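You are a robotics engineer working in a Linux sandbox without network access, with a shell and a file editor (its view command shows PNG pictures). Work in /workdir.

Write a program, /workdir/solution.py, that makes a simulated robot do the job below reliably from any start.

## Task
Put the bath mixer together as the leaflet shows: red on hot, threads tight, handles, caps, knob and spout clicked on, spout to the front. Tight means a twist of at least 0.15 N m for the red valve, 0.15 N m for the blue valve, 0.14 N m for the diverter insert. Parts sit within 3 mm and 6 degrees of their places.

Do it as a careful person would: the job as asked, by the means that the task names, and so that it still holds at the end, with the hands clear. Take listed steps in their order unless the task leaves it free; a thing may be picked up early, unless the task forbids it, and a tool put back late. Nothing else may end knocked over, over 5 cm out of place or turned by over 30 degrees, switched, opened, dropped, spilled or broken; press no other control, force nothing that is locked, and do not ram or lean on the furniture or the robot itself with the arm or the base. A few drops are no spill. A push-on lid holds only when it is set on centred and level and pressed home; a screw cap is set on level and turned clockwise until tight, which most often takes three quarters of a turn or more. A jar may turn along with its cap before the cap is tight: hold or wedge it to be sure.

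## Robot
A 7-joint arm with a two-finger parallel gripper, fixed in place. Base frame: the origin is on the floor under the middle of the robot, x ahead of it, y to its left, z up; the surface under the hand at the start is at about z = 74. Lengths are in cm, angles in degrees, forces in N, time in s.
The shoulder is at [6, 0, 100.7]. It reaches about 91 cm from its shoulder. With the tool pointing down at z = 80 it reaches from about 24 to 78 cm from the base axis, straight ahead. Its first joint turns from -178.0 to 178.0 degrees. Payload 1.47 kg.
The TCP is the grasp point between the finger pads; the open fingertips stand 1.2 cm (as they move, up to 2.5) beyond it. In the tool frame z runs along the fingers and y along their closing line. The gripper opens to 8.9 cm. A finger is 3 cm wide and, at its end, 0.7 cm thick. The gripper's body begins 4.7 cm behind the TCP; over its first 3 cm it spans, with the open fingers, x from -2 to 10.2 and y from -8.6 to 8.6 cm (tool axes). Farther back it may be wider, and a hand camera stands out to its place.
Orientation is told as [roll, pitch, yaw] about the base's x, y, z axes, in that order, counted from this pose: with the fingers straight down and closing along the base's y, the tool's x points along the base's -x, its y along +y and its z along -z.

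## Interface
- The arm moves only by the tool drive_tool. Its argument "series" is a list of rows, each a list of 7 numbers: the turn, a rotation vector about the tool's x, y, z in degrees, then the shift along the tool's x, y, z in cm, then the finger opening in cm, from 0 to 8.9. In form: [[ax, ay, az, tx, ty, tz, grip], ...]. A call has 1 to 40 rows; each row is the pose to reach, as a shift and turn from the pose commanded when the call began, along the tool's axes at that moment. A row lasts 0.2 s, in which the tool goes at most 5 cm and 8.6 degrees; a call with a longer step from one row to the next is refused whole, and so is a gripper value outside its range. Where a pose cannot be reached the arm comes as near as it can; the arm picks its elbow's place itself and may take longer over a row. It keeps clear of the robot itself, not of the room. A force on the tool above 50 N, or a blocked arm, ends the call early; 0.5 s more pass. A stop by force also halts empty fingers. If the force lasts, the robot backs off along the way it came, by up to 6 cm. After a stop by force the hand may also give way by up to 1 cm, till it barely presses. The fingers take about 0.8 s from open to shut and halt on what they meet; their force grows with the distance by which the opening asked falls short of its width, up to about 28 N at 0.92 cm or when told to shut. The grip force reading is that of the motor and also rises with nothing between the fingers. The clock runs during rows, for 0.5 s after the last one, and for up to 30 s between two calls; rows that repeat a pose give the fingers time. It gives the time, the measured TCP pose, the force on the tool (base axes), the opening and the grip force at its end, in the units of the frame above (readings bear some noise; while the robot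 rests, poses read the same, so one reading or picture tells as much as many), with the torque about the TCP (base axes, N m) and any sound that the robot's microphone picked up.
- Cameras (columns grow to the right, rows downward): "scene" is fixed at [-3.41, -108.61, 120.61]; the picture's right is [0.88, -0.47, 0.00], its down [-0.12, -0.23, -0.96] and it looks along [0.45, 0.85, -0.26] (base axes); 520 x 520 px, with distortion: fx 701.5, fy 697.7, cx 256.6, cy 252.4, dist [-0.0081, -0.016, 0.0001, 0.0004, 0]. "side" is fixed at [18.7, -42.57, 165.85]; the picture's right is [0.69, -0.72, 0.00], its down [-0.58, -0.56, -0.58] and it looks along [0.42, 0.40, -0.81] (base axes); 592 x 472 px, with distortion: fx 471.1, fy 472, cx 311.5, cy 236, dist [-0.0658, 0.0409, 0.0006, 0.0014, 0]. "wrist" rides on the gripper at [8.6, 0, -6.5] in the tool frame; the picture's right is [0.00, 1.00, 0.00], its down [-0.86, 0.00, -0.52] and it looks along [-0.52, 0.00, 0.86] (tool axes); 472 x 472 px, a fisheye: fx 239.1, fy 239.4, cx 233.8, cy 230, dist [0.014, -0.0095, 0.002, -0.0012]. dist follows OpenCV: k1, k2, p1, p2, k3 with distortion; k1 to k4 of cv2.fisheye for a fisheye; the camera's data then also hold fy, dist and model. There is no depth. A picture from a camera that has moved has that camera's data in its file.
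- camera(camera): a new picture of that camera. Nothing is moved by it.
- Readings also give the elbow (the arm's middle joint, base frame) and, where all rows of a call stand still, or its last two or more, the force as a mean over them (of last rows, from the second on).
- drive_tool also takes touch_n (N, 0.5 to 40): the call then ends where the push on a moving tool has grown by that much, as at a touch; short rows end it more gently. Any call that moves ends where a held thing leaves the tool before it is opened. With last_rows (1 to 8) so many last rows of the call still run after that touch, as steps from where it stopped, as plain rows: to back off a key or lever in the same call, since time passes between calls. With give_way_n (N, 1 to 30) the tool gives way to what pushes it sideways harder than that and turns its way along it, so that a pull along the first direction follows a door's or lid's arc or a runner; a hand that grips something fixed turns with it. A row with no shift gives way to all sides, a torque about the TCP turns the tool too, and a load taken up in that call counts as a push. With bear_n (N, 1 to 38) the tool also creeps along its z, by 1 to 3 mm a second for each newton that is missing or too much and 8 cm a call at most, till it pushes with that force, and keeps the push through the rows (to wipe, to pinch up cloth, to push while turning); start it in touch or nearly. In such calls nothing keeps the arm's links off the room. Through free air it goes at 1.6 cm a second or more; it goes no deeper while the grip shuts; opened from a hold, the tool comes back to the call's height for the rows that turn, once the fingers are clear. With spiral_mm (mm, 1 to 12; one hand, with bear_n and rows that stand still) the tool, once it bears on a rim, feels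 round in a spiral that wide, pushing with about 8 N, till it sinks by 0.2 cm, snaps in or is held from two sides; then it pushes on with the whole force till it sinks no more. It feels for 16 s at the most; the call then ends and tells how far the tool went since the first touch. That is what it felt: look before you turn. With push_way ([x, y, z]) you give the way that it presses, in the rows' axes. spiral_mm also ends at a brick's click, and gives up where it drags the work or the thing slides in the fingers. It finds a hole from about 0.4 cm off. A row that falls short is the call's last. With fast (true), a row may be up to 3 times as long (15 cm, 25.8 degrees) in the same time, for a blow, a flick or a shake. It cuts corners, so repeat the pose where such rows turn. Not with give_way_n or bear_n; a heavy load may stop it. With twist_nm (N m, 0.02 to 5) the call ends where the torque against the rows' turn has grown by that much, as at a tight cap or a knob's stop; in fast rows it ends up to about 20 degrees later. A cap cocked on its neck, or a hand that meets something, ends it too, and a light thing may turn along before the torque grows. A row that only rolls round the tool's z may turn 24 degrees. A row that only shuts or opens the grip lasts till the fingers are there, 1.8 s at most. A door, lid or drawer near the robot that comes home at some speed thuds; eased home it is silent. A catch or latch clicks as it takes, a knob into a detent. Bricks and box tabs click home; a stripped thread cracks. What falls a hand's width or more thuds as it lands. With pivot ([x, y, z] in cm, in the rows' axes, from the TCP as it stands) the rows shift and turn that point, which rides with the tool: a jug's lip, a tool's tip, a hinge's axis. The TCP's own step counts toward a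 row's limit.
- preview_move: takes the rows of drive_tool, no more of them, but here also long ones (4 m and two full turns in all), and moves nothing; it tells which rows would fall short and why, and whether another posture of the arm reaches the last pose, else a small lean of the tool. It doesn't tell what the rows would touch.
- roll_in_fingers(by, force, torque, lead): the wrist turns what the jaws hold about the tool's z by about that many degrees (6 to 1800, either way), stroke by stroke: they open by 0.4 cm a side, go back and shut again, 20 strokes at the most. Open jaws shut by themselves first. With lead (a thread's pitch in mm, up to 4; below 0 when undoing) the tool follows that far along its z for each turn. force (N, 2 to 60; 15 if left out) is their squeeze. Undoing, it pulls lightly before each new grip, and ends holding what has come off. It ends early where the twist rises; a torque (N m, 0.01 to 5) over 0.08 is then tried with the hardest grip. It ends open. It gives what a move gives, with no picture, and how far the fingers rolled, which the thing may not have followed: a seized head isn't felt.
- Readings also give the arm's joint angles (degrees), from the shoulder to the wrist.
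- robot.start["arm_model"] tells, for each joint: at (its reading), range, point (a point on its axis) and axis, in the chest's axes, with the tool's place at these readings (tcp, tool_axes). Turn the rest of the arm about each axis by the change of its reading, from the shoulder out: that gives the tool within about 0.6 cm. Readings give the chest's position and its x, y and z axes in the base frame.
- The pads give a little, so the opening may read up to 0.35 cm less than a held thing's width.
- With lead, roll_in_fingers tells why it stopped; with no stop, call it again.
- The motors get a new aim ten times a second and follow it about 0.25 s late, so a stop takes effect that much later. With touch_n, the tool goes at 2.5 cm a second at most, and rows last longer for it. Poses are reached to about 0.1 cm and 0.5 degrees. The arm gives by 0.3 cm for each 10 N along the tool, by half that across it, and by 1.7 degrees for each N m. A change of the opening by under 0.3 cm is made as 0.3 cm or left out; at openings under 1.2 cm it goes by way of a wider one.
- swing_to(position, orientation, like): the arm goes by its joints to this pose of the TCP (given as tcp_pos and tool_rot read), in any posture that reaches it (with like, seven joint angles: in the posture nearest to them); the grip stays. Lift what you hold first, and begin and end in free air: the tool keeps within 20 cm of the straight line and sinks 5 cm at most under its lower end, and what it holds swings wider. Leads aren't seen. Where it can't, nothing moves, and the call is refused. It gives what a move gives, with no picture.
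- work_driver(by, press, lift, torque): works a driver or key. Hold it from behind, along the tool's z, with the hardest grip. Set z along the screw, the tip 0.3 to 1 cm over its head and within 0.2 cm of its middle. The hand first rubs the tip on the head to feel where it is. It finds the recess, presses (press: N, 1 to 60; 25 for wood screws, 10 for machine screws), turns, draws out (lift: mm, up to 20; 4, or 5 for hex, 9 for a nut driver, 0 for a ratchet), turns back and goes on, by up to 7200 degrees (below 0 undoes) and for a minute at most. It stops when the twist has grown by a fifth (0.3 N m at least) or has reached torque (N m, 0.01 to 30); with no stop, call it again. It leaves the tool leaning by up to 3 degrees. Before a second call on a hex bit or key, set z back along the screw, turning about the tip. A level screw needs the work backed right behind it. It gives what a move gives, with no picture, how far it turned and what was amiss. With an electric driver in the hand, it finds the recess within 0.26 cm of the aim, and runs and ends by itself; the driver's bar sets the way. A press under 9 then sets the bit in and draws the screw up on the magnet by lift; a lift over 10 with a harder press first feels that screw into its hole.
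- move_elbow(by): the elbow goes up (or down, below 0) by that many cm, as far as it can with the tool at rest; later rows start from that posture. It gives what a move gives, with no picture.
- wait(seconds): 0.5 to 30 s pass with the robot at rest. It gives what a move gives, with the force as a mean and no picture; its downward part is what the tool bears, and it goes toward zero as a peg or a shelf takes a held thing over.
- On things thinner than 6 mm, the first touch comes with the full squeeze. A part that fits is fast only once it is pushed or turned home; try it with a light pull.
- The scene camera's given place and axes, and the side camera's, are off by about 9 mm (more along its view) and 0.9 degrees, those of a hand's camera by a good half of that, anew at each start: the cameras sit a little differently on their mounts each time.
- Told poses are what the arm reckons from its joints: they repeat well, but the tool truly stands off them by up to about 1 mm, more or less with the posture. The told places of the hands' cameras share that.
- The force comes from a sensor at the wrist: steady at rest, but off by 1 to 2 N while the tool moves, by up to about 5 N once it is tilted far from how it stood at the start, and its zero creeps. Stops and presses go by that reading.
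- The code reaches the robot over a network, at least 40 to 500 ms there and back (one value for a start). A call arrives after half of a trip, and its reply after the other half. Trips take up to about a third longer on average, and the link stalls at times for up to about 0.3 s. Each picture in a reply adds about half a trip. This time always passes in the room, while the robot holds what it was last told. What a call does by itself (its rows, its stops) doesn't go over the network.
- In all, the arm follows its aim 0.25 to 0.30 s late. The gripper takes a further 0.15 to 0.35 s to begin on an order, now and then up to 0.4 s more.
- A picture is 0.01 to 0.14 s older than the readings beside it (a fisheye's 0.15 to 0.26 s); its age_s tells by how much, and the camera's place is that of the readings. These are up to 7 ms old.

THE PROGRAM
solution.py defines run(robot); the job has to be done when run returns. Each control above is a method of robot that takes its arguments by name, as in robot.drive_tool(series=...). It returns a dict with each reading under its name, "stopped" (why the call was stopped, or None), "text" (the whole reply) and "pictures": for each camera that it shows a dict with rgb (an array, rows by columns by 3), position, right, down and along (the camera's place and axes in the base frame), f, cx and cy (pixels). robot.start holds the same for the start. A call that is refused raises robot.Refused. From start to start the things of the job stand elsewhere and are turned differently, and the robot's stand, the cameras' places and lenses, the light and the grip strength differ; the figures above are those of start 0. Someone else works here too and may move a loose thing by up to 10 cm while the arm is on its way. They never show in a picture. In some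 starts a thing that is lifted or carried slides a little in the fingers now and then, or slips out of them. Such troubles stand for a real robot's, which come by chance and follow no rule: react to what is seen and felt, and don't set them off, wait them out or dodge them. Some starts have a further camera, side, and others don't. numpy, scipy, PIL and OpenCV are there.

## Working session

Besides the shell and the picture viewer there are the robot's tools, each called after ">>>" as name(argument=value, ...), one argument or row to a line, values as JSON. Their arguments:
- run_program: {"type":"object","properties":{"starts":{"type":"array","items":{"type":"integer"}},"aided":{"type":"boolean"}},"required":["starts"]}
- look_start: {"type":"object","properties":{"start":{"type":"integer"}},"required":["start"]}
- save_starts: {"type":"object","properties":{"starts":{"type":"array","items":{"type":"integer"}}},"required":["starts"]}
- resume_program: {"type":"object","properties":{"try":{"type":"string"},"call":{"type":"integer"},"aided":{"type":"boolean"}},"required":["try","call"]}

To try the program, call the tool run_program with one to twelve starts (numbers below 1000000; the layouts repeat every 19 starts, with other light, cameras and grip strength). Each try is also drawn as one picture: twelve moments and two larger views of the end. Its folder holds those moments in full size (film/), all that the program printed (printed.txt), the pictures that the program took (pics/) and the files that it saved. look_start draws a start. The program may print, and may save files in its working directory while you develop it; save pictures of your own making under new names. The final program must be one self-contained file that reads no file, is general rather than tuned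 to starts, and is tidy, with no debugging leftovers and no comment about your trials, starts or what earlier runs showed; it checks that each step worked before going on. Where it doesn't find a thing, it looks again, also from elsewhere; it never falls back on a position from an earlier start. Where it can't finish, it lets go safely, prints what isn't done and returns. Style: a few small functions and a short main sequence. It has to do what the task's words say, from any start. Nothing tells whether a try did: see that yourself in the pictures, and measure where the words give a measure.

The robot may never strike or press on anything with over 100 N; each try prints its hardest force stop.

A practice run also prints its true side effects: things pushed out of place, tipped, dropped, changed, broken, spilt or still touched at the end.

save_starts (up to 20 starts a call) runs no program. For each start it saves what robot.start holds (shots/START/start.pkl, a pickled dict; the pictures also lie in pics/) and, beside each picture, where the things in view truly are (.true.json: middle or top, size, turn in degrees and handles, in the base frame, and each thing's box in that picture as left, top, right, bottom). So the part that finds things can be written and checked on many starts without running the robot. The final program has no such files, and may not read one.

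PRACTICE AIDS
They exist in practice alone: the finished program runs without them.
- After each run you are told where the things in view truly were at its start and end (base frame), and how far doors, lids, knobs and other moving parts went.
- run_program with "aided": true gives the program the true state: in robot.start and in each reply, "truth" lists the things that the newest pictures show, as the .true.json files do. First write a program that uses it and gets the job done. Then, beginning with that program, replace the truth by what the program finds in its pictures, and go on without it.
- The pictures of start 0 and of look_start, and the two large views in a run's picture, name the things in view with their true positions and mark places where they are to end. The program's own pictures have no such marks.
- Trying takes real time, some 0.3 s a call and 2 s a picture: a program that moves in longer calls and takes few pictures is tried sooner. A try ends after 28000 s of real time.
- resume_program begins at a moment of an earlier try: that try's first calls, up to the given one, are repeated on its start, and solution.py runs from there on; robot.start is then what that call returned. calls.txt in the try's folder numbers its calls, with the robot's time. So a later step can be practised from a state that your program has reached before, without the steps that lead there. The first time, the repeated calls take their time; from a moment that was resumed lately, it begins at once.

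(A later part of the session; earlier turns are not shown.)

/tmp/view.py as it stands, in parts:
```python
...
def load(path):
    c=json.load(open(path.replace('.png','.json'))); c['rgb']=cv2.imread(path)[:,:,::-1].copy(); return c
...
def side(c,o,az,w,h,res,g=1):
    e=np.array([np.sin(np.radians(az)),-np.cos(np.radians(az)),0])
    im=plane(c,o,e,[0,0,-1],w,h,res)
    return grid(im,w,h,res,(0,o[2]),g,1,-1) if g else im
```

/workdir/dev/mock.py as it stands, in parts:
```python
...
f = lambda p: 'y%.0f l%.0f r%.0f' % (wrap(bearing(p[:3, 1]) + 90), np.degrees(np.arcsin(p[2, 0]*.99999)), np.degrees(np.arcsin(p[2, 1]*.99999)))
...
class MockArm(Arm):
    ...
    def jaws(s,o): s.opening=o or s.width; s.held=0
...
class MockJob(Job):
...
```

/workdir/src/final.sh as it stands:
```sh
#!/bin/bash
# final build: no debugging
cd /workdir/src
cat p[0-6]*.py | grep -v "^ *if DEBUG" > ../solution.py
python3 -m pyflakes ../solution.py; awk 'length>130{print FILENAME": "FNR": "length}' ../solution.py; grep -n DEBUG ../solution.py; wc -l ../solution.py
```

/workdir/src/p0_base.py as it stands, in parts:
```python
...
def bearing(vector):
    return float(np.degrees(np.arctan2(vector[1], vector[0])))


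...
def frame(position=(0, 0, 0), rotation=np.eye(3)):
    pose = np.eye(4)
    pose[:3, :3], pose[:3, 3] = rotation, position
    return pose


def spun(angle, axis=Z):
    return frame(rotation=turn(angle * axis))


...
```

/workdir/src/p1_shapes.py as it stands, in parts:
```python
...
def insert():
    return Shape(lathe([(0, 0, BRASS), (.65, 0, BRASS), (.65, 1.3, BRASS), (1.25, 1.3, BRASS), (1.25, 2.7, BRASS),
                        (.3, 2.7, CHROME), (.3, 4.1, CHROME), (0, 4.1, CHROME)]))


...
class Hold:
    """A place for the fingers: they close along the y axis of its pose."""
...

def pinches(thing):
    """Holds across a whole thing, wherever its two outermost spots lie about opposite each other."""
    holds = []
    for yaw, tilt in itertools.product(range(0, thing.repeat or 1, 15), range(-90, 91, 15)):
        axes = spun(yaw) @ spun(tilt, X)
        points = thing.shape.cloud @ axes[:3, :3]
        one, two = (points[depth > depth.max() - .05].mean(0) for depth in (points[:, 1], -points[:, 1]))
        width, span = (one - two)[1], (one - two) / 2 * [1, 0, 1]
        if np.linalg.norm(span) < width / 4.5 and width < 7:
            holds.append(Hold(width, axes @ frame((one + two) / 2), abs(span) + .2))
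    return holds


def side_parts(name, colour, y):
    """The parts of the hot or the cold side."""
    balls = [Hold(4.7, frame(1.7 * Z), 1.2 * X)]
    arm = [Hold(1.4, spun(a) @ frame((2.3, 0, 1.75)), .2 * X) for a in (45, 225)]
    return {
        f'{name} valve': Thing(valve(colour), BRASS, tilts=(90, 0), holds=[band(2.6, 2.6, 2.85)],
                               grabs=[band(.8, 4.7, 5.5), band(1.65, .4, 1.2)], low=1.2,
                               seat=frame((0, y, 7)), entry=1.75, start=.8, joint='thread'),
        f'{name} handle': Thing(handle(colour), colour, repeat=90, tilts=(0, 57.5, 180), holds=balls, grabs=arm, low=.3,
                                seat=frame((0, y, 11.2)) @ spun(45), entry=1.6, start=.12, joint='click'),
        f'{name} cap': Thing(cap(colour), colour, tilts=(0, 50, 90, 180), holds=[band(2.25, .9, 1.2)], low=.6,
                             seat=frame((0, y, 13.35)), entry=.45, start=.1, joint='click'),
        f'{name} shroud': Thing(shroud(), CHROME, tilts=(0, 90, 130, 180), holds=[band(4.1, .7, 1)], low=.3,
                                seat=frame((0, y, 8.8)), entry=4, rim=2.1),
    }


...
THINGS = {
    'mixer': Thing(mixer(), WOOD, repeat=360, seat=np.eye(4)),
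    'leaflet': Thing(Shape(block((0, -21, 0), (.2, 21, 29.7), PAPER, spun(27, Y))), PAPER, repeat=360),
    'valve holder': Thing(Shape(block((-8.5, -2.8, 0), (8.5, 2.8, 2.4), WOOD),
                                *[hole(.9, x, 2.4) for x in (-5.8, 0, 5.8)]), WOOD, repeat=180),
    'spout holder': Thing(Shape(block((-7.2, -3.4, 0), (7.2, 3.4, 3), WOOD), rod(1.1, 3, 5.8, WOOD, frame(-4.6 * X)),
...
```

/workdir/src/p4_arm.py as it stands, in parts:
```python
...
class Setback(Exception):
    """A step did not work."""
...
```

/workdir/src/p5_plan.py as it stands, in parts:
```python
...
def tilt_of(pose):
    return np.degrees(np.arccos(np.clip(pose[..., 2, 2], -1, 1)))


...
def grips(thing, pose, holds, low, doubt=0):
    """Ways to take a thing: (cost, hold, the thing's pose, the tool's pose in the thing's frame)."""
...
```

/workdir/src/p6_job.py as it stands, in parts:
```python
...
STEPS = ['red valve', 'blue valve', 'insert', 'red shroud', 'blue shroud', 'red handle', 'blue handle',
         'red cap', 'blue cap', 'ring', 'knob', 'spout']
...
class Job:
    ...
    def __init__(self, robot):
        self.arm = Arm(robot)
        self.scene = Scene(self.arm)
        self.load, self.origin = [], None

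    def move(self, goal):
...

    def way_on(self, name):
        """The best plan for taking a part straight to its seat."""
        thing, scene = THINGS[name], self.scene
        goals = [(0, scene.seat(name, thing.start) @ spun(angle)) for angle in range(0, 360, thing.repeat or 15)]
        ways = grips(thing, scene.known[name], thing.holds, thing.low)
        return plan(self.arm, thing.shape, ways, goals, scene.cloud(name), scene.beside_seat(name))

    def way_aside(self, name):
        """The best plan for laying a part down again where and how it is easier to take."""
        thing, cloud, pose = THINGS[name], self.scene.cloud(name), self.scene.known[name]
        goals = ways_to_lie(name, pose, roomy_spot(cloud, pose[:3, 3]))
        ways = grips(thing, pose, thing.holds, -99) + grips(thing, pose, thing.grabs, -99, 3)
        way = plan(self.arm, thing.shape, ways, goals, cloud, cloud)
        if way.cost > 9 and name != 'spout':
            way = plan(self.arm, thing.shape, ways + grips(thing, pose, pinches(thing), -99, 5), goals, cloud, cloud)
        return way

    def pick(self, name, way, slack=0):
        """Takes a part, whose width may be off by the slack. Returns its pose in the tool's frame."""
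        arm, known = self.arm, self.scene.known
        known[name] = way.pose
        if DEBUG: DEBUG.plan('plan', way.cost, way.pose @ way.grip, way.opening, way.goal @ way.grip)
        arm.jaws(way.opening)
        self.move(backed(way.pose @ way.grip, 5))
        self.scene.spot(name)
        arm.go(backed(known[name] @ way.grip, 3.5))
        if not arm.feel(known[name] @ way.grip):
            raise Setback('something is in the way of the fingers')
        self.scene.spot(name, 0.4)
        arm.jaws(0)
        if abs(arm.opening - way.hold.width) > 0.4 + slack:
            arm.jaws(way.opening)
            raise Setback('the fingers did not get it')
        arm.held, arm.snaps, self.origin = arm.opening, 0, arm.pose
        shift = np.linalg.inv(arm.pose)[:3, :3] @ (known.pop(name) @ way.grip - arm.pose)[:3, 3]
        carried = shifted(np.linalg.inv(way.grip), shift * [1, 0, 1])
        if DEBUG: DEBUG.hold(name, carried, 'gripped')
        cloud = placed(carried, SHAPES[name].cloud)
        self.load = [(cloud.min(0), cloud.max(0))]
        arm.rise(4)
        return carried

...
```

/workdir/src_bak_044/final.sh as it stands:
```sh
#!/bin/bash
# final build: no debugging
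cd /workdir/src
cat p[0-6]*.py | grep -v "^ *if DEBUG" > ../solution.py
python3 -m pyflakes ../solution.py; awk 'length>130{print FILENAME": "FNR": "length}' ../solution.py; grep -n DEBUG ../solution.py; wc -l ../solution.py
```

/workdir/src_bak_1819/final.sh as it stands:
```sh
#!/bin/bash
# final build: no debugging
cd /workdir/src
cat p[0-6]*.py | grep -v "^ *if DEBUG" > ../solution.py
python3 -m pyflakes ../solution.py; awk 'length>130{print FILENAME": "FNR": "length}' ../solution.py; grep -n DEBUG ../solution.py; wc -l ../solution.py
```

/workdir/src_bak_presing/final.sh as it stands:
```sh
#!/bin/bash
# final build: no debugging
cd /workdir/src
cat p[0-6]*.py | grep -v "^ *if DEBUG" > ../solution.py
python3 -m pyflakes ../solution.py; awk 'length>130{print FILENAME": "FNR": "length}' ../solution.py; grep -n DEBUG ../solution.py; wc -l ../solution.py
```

View /tmp/k.png

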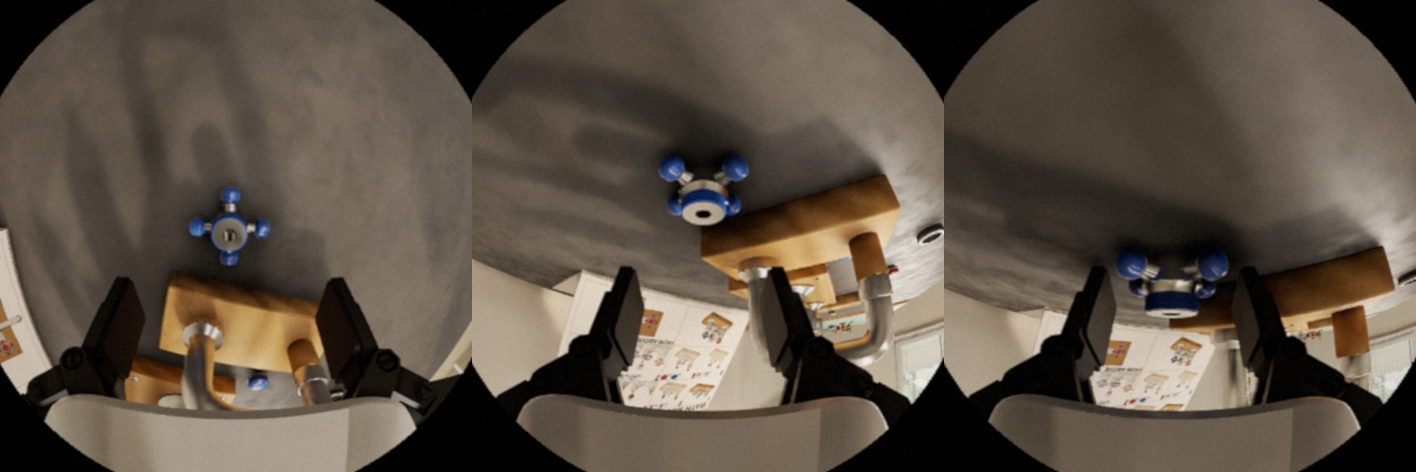

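```bash
cd /workdir; cp -r src src_bak_049; python3 - <<'E'
p='src/p1_shapes.py'
s=open(p).read()
old=s[s.index('def pinches('):s.index('def side_parts(')]
new='''def pinches(thing):
    """Holds across a whole thing, wherever its two outermost spots are solid and lie about opposite each other."""
    holds = []
    for yaw, tilt in itertools.product(range(0, thing.repeat or 1, 15), range(-90, 91, 15)):
        axes = spun(yaw) @ spun(tilt, X)
        points = thing.shape.cloud @ axes[:3, :3]
        sides = [points[depth > depth.max() - .05] for depth in (points[:, 1], -points[:, 1])]
        one, two = (side.mean(0) for side in sides)
        hollow = max(np.linalg.norm(side - side.mean(0), axis=1).min() for side in sides)
        width, span = (one - two)[1], (one - two) / 2 * [1, 0, 1]
        if np.linalg.norm(span) < width / 4.5 and width < 7 and hollow < .8:
            holds.append(Hold(width, axes @ frame((one + two) / 2), abs(span) + .2))
    return holds


'''
s=s.replace(old,new); open(p,'w').write(s)
p='src/p6_job.py'
s=open(p).read()
for old,new in [
("        self.load, self.origin = [], None\n","        self.load, self.origin, self.missed = [], None, {name: [] for name in STEPS}\n"),
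('''    def way_on(self, name):''','''    def ways(self, name, holds, low=-99, doubt=0):
        """Ways to take a part; each grip that has missed it makes those like it cost more."""
        return [(cost + 6 * sum(abs(grip - miss)[:3, :3].max() < .3 for miss in self.missed[name]), hold, pose, grip)
                for cost, hold, pose, grip in grips(THINGS[name], self.scene.known[name], holds, low, doubt)]

    def way_on(self, name):'''),
("        ways = grips(thing, scene.known[name], thing.holds, thing.low)\n","        ways = self.ways(name, thing.holds, thing.low)\n"),
("        ways = grips(thing, pose, thing.holds, -99) + grips(thing, pose, thing.grabs, -99, 3)\n","        ways = self.ways(name, thing.holds) + self.ways(name, thing.grabs, doubt=3)\n"),
("ways + grips(thing, pose, pinches(thing), -99, 5), goals","ways + self.ways(name, pinches(thing), doubt=5), goals"),
("""            arm.jaws(way.opening)
            raise Setback('the fingers did not get it')""","""            self.missed[name].append(way.grip)
            arm.jaws(way.opening)
            raise Setback('the fingers did not get it')"""),
]:
    assert s.count(old)==1, old
    s=s.replace(old,new)
open(p,'w').write(s)
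E
cd dev; export OMP_NUM_THREADS=1 OPENBLAS_NUM_THREADS=1; cat > /tmp/t6.py <<'E'
import sys; sys.path.insert(0,'/workdir/dev')
from mock import *
for n in ('red valve','insert','red shroud','red handle','red cap','ring','knob'):
    print(n,[(round(float(h.width),1),int(round(bearing(h.pose[:3,0]))),int(round(np.degrees(np.arcsin(h.pose[2,1]*.99999))))) for h in pinches(THINGS[n])])
name='blue handle'
job=MockJob(pickle.load(open('/tmp/k9506.pkl','rb')))
for i in range(2):
    t=time.time(); way=job.way_aside(name); print(way.cost,way.hold.width,way.hold.pose[:3,3],f(way.pose@way.grip),'goal tilt',tilt_of(way.goal),f(way.goal@way.grip),time.time()-t); job.missed[name].append(way.grip)
job.missed[name]=[]; one(job,name)
E
(python3 /tmp/t6.py > /tmp/m1.txt 2>&1 & T=180 timeout 100 python3 odd.py 3 5 red_handle > /tmp/m2.txt 2>&1; wait); cat /tmp/m1.txt; bash fmt.sh < /tmp/m2.txt
```

```text
red valve [(5.8, 0, -90), (5.9, 0, -75), (5.6, 0, -60), (3.0, 0, -15), (2.8, 0, 0), (3.0, 0, 15), (5.6, 0, 60), (5.9, 0, 75), (5.8, 0, 90)]
insert [(4.1, 0, -90), (4.2, 0, -75), (4.0, 0, -60), (2.8, 0, -15), (2.5, 0, 0), (2.8, 0, 15), (4.0, 0, 60), (4.2, 0, 75), (4.1, 0, 90)]
red shroud [(3.9, 0, -45), (4.2, 0, -30), (4.3, 0, -15), (4.1, 0, 0), (4.3, 0, 15), (4.2, 0, 30), (3.9, 0, 45)]
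red handle [(2.6, 0, -90), (2.6, 0, 90), (2.6, 15, -90), (4.3, 15, -45), (5.3, 15, 0), (4.3, 15, 45), (2.6, 15, 90), (2.6, 30, -90), (5.6, 30, -15), (5.8, 30, 0), (5.6, 30, 15), (2.6, 30, 90), (2.6, 45, -90), (5.3, 45, -30), (5.8, 45, -15), (5.9, 45, 0), (5.8, 45, 15), (5.3, 45, 30), (2.6, 45, 90), (2.6, 60, -90), (5.6, 60, -15), (5.8, 60, 0), (5.6, 60, 15), (2.6, 60, 90), (2.6, 75, -90), (4.3, 75, -45), (5.3, 75, 0), (4.3, 75, 45), (2.6, 75, 90)]
red cap [(1.6, 0, -90), (2.1, 0, -60), (2.2, 0, -45), (2.3, 0, -30), (2.4, 0, -15), (2.3, 0, 0), (2.4, 0, 15), (2.3, 0, 30), (2.2, 0, 45), (2.1, 0, 60), (1.6, 0, 90)]
ring [(3.9, 0, -30), (4.0, 0, -15), (3.9, 0, 0), (4.0, 0, 15), (3.9, 0, 30)]
knob [(2.4, 0, -90), (2.9, 0, -60), (3.0, 0, -45), (2.9, 0, -30), (2.4, 0, 0), (2.9, 0, 30), (3.0, 0, 45), (2.9, 0, 60), (2.4, 0, 90)]
26.335403956924207 4.7 [0.  0.  1.7] y-122 l0 r0 goal tilt 179.99999914622634 y30 l0 r0 8.35243821144104
27.566502307868898 5.866395222464504 [0.   0.   1.75] y13 l52 r-0 goal tilt 89.99999999999999 y-120 l-37 r0 10.608332395553589
    blue handle 20s blue hand[26.3 w4.7 y-122 l0 r0>y30 l0 r0 t180>180] blue hand[21.7 w5.9 y75 l-30 r0>y45 l60 r0 t180>90] blue hand[4.4 w4.7 y45 l-27 r0>y-45 l30 r0 t58>0] 
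   L15 [ 61. -30.] t180 d2.0 red handle 11s  [21.4 w5.9 l-30>l60 t180>90]  [4.4 w4.7 l-27>l30 t58>0] 
   L7 [ 56. -21.] t180 d0.8 red handle 10s  [21.6 w5.9 l-30>l60 t180>90]  [4.4 w4.7 l-27>l30 t58>0] 
   L2 [ 59. -36.] t180 d2.5 red handle 13s  [25.0 w5.9 l-30>l60 t180>90]  [4.4 w4.7 l-27>l30 t58>0] 
   L18 [ 47. -19.] t180 d4.6 red handle 11s  [21.4 w5.9 l-30>l60 t180>90]  [4.4 w4.7 l-27>l30 t58>0] 
   L1 [46. -3.] t180 d1.5 red handle 12s  [22.0 w5.9 l-30>l60 t180>90]  [4.4 w4.7 l-27>l30 t58>0] 
```

```bash
cd /workdir; export OMP_NUM_THREADS=1 OPENBLAS_NUM_THREADS=1; src/final.sh; awk 'length>120' solution.py; python3 dev/unused.py; wc -l solution.py; diff solution.py solution_v049.py.bak
```

```text
1528 ../solution.py
unused def run
unused def __init__
unused def __init__
unused def __init__
unused def __init__
unused def __init__
1528 solution.py
238c238
<     """Holds across a whole thing, wherever its two outermost spots are solid and lie about opposite each other."""
---
>     """Holds across a whole thing, wherever its two outermost spots lie about opposite each other."""
243,245c243
<         sides = [points[depth > depth.max() - .05] for depth in (points[:, 1], -points[:, 1])]
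<         one, two = (side.mean(0) for side in sides)
<         hollow = max(np.linalg.norm(side - side.mean(0), axis=1).min() for side in sides)
---
>         one, two = (points[depth > depth.max() - .05].mean(0) for depth in (points[:, 1], -points[:, 1]))
247c245
<         if np.linalg.norm(span) < width / 4.5 and width < 7 and hollow < .8:
---
>         if np.linalg.norm(span) < width / 4.5 and width < 7:
1259c1257
<         self.load, self.origin, self.missed = [], None, {name: [] for name in STEPS}
---
>         self.load, self.origin = [], None
1264,1268d1261
<     def ways(self, name, holds, low=-99, doubt=0):
<         """Ways to take a part; each grip that has missed it makes those like it cost more."""
<         return [(cost + 6 * sum(abs(grip - miss)[:3, :3].max() < .3 for miss in self.missed[name]), hold, pose, grip)
<                 for cost, hold, pose, grip in grips(THINGS[name], self.scene.known[name], holds, low, doubt)]
< 
1273c1266
<         ways = self.ways(name, thing.holds, thing.low)
---
>         ways = grips(thing, scene.known[name], thing.holds, thing.low)
1280c1273
<         ways = self.ways(name, thing.holds) + self.ways(name, thing.grabs, doubt=3)
---
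>         ways = grips(thing, pose, thing.holds, -99) + grips(thing, pose, thing.grabs, -99, 3)
1283c1276
<             way = plan(self.arm, thing.shape, ways + self.ways(name, pinches(thing), doubt=5), goals, cloud, cloud)
---
>             way = plan(self.arm, thing.shape, ways + grips(thing, pose, pinches(thing), -99, 5), goals, cloud, cloud)
1299d1291
<             self.missed[name].append(way.grip)
python3.13: No module named pyflakes
```

```bash
cd /workdir; cp solution.py solution_v050.py.bak; rm -rf src_bak_050; cp -r src src_bak_050; python3 -c "import ast;ast.parse(open('solution.py').read())"
```

```text
(no output)
```

>>> run_program(
  starts=[9506,9507,9508,9509,9510,9511],
)

```text
start 9506: the program ran to its end; ended at 923 s after 405 calls; force stops 0; side effects: none; picture: runs/050_start9506/film.png
truly, at the start (base frame, cm): chrome shroud middle [74.8, 29.9, 75.1], turned 32.0 degrees; chrome shroud middle [45.9, 8.1, 75.1], turned 158.0 degrees; spout ring middle [43.0, -20.3, 74.5], turned -158.0 degrees; red valve middle [48.4, 17.8, 75.2], turned 177.0 degrees; blue valve middle [48.2, 27.1, 75.2], turned -28.0 degrees; red cross handle middle [52.7, -40.6, 75.3], turned -100.0 degrees; blue cross handle middle [69.5, -43.7, 75.3], turned -51.0 degrees; red index cap middle [46.6, -9.0, 74.8], turned 11.0 degrees; blue index cap middle [54.8, -23.9, 74.8], turned 56.0 degrees; diverter insert middle [57.0, 34.3, 75.2], turned -17.0 degrees; diverter knob middle [59.1, 26.1, 75.2], turned -91.0 degrees; swan spout middle [58.0, -31.4, 80.5], turned -91.0 degrees
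truly, at the end (base frame, cm): chrome shroud middle [62.0, -18.5, 83.9], turned 17.0 degrees; chrome shroud middle [62.0, -3.5, 83.9], turned 158.0 degrees; spout ring middle [62.0, -10.9, 82.3], turned 155.0 degrees; red valve middle [62.0, -3.5, 83.9], turned -165.0 degrees; blue valve middle [62.0, -18.5, 83.9], turned 170.0 degrees; red cross handle middle [62.0, -3.5, 86.5], turned -89.0 degrees; blue cross handle middle [62.0, -18.5, 86.5], turned -90.0 degrees; red index cap middle [62.0, -3.5, 88.1], turned 11.0 degrees; blue index cap middle [62.0, -18.5, 88.1], turned -28.0 degrees; diverter insert middle [66.6, -11.0, 83.6], turned -173.0 degrees; diverter knob middle [66.6, -11.0, 85.6], turned -105.0 degrees; swan spout middle [58.0, -11.0, 86.5], turned -90.0 degrees; valve holder middle [59.0, 9.0, 75.2], turned -90.0 degrees; spout holder middle [58.2, -31.4, 76.9], turned -91.0 degrees; leaflet middle [91.1, -10.9, 87.3], turned -79.0 degrees
The mixer is put together.

start 9507: the program ran to its end; ended at 1031 s after 423 calls; force stops 0; side effects: none; picture: runs/050_start9507/film.png
truly, at the start (base frame, cm): chrome shroud middle [52.8, -2.0, 75.1], turned 177.0 degrees; chrome shroud middle [64.9, 22.7, 75.1], turned -52.0 degrees; spout ring middle [80.3, 5.1, 74.5], turned 26.0 degrees; red valve middle [45.2, -0.6, 75.2], turned -178.0 degrees; blue valve middle [58.2, 25.8, 75.2], turned 136.0 degrees; red cross handle middle [44.4, -29.4, 75.3], turned -49.0 degrees; blue cross handle middle [79.6, -33.6, 75.3], turned -38.0 degrees; red index cap middle [57.8, -9.5, 74.8], turned 124.0 degrees; blue index cap middle [58.3, -14.6, 74.8], turned 124.0 degrees; diverter insert middle [50.4, -11.3, 75.2],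 turned -30.0 degrees; diverter knob middle [60.1, 36.5, 75.2], turned -131.0 degrees; swan spout middle [65.7, -26.0, 80.5], turned -83.0 degrees
truly, at the end (base frame, cm): chrome shroud middle [67.1, 1.6, 83.9], turned 176.0 degrees; chrome shroud middle [67.0, -13.4, 83.9], turned -66.0 degrees; spout ring middle [67.0, -5.9, 82.3], turned -150.0 degrees; red valve middle [67.0, 1.5, 83.9], turned -179.0 degrees; blue valve middle [67.0, -13.5, 83.9], turned 146.0 degrees; red cross handle middle [67.0, 1.5, 86.5], turned 0.0 degrees; blue cross handle middle [67.0, -13.5, 86.5], turned -90.0 degrees; red index cap middle [67.0, 1.5, 88.1], turned -144.0 degrees; blue index cap middle [67.0, -13.5, 88.1], turned 154.0 degrees; diverter insert middle [71.6, -6.0, 83.6], turned -90.0 degrees; diverter knob middle [71.6, -6.0, 85.6], turned -132.0 degrees; swan spout middle [63.0, -6.0, 86.5], turned -90.0 degrees; spout holder middle [65.8, -25.9, 76.9], turned -83.0 degrees; valve holder middle [64.0, 14.0, 75.2], turned -90.0 degrees; leaflet middle [95.6, -0.4, 87.3], turned -91.0 degrees
The mixer is put together.

start 9508: the program ran to its end; ended at 984 s after 441 calls; force stops 0; side effects: none; picture: runs/050_start9508/film.png
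truly, at the start (base frame, cm): chrome shroud middle [66.4, 16.6, 75.1], turned 164.0 degrees; chrome shroud middle [57.3, 21.6, 75.1], turned -129.0 degrees; spout ring middle [78.8, -12.4, 74.5], turned -161.0 degrees; red valve middle [77.6, 6.2, 75.2], turned 42.0 degrees; blue valve middle [47.5, 21.3, 75.2], turned -62.0 degrees; red cross handle middle [58.5, -43.2, 75.3], turned -90.0 degrees; blue cross handle middle [78.2, -36.1, 75.3], turned -92.0 degrees; red index cap middle [53.9, -19.0, 74.8], turned -87.0 degrees; blue index cap middle [48.8, -22.6, 74.8], turned 18.0 degrees; diverter insert middle [49.9, -5.1, 75.2], turned 60.0 degrees; diverter knob middle [54.2, 32.0, 75.2], turned -70.0 degrees; swan spout middle [65.6, -30.5, 80.5], turned -102.0 degrees; spout holder middle [65.7, -30.5, 76.9], turned -102.0 degrees
truly, at the end (base frame, cm): chrome shroud middle [67.0, -18.5, 83.9], turned 90.0 degrees; chrome shroud middle [67.0, -3.5, 83.9], turned -129.0 degrees; spout ring middle [67.0, -10.9, 82.3], turned 19.0 degrees; red valve middle [67.0, -3.5, 83.9], turned -137.0 degrees; blue valve middle [67.0, -18.5, 83.9], turned 165.0 degrees; red cross handle middle [67.0, -3.5, 86.5], turned -90.0 degrees; blue cross handle middle [67.0, -18.5, 86.5], turned 179.0 degrees; red index cap middle [67.0, -3.5, 88.1], turned -117.0 degrees; blue index cap middle [67.0, -18.5, 88.2], turned 18.0 degrees; diverter insert middle [71.6, -11.0, 83.6], turned -173.0 degrees; diverter knob middle [71.6, -11.0, 85.6], turned -87.0 degrees; swan spout middle [63.0, -10.9, 86.5], turned -90.0 degrees; spout holder middle [65.7, -30.5, 76.9], turned -102.0 degrees; valve holder middle [64.0, 9.0, 75.2], turned -90.0 degrees; leaflet middle [95.6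, -12.6, 87.3], turned -98.0 degrees
The mixer is put together.

start 9509: the program ran to its end; ended at 1259 s after 495 calls; force stops 0; side effects: none; picture: runs/050_start9509/film.png
truly, at the start (base frame, cm): chrome shroud middle [77.7, 27.0, 75.1], turned 25.0 degrees; chrome shroud middle [61.1, 38.6, 75.1], turned 38.0 degrees; spout ring middle [40.4, 18.0, 74.5], turned -45.0 degrees; red valve middle [77.8, 16.8, 75.2], turned -33.0 degrees; blue valve middle [41.4, 3.2, 75.2], turned 126.0 degrees; red cross handle middle [51.1, -35.9, 75.3], turned 168.0 degrees; blue cross handle middle [64.2, -30.1, 75.3], turned -65.0 degrees; red index cap middle [46.7, -6.8, 74.8], turned -105.0 degrees; blue index cap middle [52.0, -11.6, 74.8], turned -78.0 degrees; diverter insert middle [47.0, 2.5, 75.2], turned -118.0 degrees; diverter knob middle [51.8, 35.6, 75.2], turned -164.0 degrees; swan spout middle [59.5, -20.6, 78.5], turned 6.0 degrees
truly, at the end (base frame, cm): chrome shroud middle [62.0, 6.5, 83.9], turned 25.0 degrees; chrome shroud middle [62.0, -8.5, 83.9], turned 23.0 degrees; spout ring middle [62.0, -1.1, 82.3], turned 0.0 degrees; red valve middle [62.0, 6.5, 83.9], turned -180.0 degrees; blue valve middle [62.0, -8.5, 83.9], turned 126.0 degrees; red cross handle middle [62.0, 6.5, 86.5], turned 179.0 degrees; blue cross handle middle [62.0, -8.5, 86.5], turned -90.0 degrees; red index cap middle [62.0, 6.5, 88.1], turned -103.0 degrees; blue index cap middle [62.0, -8.5, 88.2], turned -153.0 degrees; diverter insert middle [66.6, -1.0, 83.6], turned -177.0 degrees; diverter knob middle [66.6, -1.0, 85.6], turned -163.0 degrees; swan spout middle [58.0, -1.1, 86.5], turned -89.0 degrees; spout holder middle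 [59.0, -21.1, 76.9], turned -90.0 degrees; valve holder middle [59.0, 19.0, 75.2], turned -90.0 degrees; leaflet middle [87.6, -10.3, 87.3], turned -93.0 degrees
red valve: it is not where it was seen
The mixer is put together.

start 9510: the program ran to its end; ended at 1103 s after 463 calls; force stops 0; side effects: none; picture: runs/050_start9510/film.png
truly, at the start (base frame, cm): chrome shroud middle [44.0, 10.3, 75.1], turned 152.0 degrees; chrome shroud middle [68.3, 27.9, 75.1], turned -8.0 degrees; spout ring middle [44.4, 16.9, 74.5], turned -96.0 degrees; red valve middle [53.2, -6.9, 75.2], turned 154.0 degrees; blue valve middle [51.4, 32.2, 75.2], turned 171.0 degrees; red cross handle middle [41.2, -28.0, 75.3], turned -77.0 degrees; blue cross handle middle [64.4, -35.6, 75.3], turned 148.0 degrees; red index cap middle [50.3, 2.7, 74.8], turned -57.0 degrees; blue index cap middle [47.1, -10.8, 74.8], turned -90.0 degrees; diverter insert middle [59.0, 39.1, 75.2], turned -108.0 degrees; diverter knob middle [59.0, 48.4, 75.2], turned -138.0 degrees; swan spout middle [57.9, -18.6, 80.5], turned -96.0 degrees; valve holder middle [59.0, 19.0, 75.2], turned -90.0 degrees
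truly, at the end (base frame, cm): chrome shroud middle [62.0, 6.6, 83.9], turned 153.0 degrees; chrome shroud middle [62.0, -8.5, 83.9], turned -24.0 degrees; spout ring middle [62.1, -1.0, 82.3], turned -51.0 degrees; red valve middle [62.0, 6.5, 83.9], turned 165.0 degrees; blue valve middle [62.0, -8.5, 83.9], turned 166.0 degrees; red cross handle middle [62.0, 6.5, 86.5], turned 0.0 degrees; blue cross handle middle [62.0, -8.5, 86.5], turned 90.0 degrees; red index cap middle [62.0, 6.5, 88.1], turned -101.0 degrees; blue index cap middle [62.0, -8.5, 88.2], turned -104.0 degrees; diverter insert middle [66.6, -1.0, 83.6], turned 113.0 degrees; diverter knob middle [66.6, -1.0, 85.6], turned -151.0 degrees; swan spout middle [58.0, -1.0, 86.5], turned -90.0 degrees; leaflet middle [84.3, -5.2, 87.3], turned -75.0 degrees; spout holder middle [58.0, -18.6, 76.9], turned -96.0 degrees; valve holder middle [59.0, 19.0, 75.2], turned -90.0 degrees
The mixer is put together.

start 9511: the program ran to its end; ended at 1018 s after 410 calls; force stops 0; side effects: none; picture: runs/050_start9511/film.png
truly, at the start (base frame, cm): chrome shroud middle [74.3, 28.2, 75.1], turned -17.0 degrees; chrome shroud middle [74.7, 0.0, 75.1], turned 57.0 degrees; spout ring middle [47.4, 1.5, 74.5], turned 67.0 degrees; red valve middle [73.5, 17.7, 75.2], turned 168.0 degrees; blue valve middle [64.9, 37.2, 75.2], turned 152.0 degrees; red cross handle middle [42.0, -30.7, 75.3], turned -73.0 degrees; blue cross handle middle [64.5, -30.6, 75.3], turned -53.0 degrees; red index cap middle [50.1, -5.4, 74.8], turned -111.0 degrees; blue index cap middle [49.9, -11.5, 74.8], turned -86.0 degrees; diverter insert middle [54.2, 28.0, 75.2], turned -154.0 degrees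; diverter knob middle [66.9, 28.2, 75.2], turned 4.0 degrees; swan spout middle [50.0, -18.6, 80.5], turned -89.0 degrees; valve holder middle [59.0, 19.0, 75.2], turned -90.0 degrees
truly, at the end (base frame, cm): chrome shroud middle [62.0, -8.5, 83.9], turned -62.0 degrees; chrome shroud middle [62.0, 6.5, 83.9], turned 55.0 degrees; spout ring middle [62.0, -1.0, 82.3], turned 112.0 degrees; red valve middle [62.0, 6.5, 83.9], turned 91.0 degrees; blue valve middle [62.0, -8.5, 83.9], turned 170.0 degrees; red cross handle middle [62.0, 6.5, 86.5], turned 90.0 degrees; blue cross handle middle [62.0, -8.5, 86.5], turned -90.0 degrees; red index cap middle [62.0, 6.5, 88.1], turned -155.0 degrees; blue index cap middle [62.0, -8.5, 88.1], turned -176.0 degrees; diverter insert middle [66.6, -1.0, 83.6], turned -177.0 degrees; diverter knob middle [66.6, -1.0, 85.6], turned 5.0 degrees; swan spout middle [58.0, -1.0, 86.5], turned -90.0 degrees; spout holder middle [50.1, -18.6, 76.9], turned -89.0 degrees; valve holder middle [59.0, 19.0, 75.2], turned -90.0 degrees; leaflet middle [91.6, 8.6, 87.3], turned -82.0 degrees
The mixer is put together.
```

```bash
cd /workdir; for s in 9506 9507 9508 9509 9510 9511; do echo == $s; cat runs/050_start$s/printed.txt; done; ls runs/050_start9509
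```

```text
== 9506
The mixer is put together.
== 9507
The mixer is put together.
== 9508
The mixer is put together.
== 9509
red valve: it is not where it was seen
The mixer is put together.
== 9510
The mixer is put together.
== 9511
The mixer is put together.
calls.txt
film
film.png
pics
printed.txt
solution.py
```

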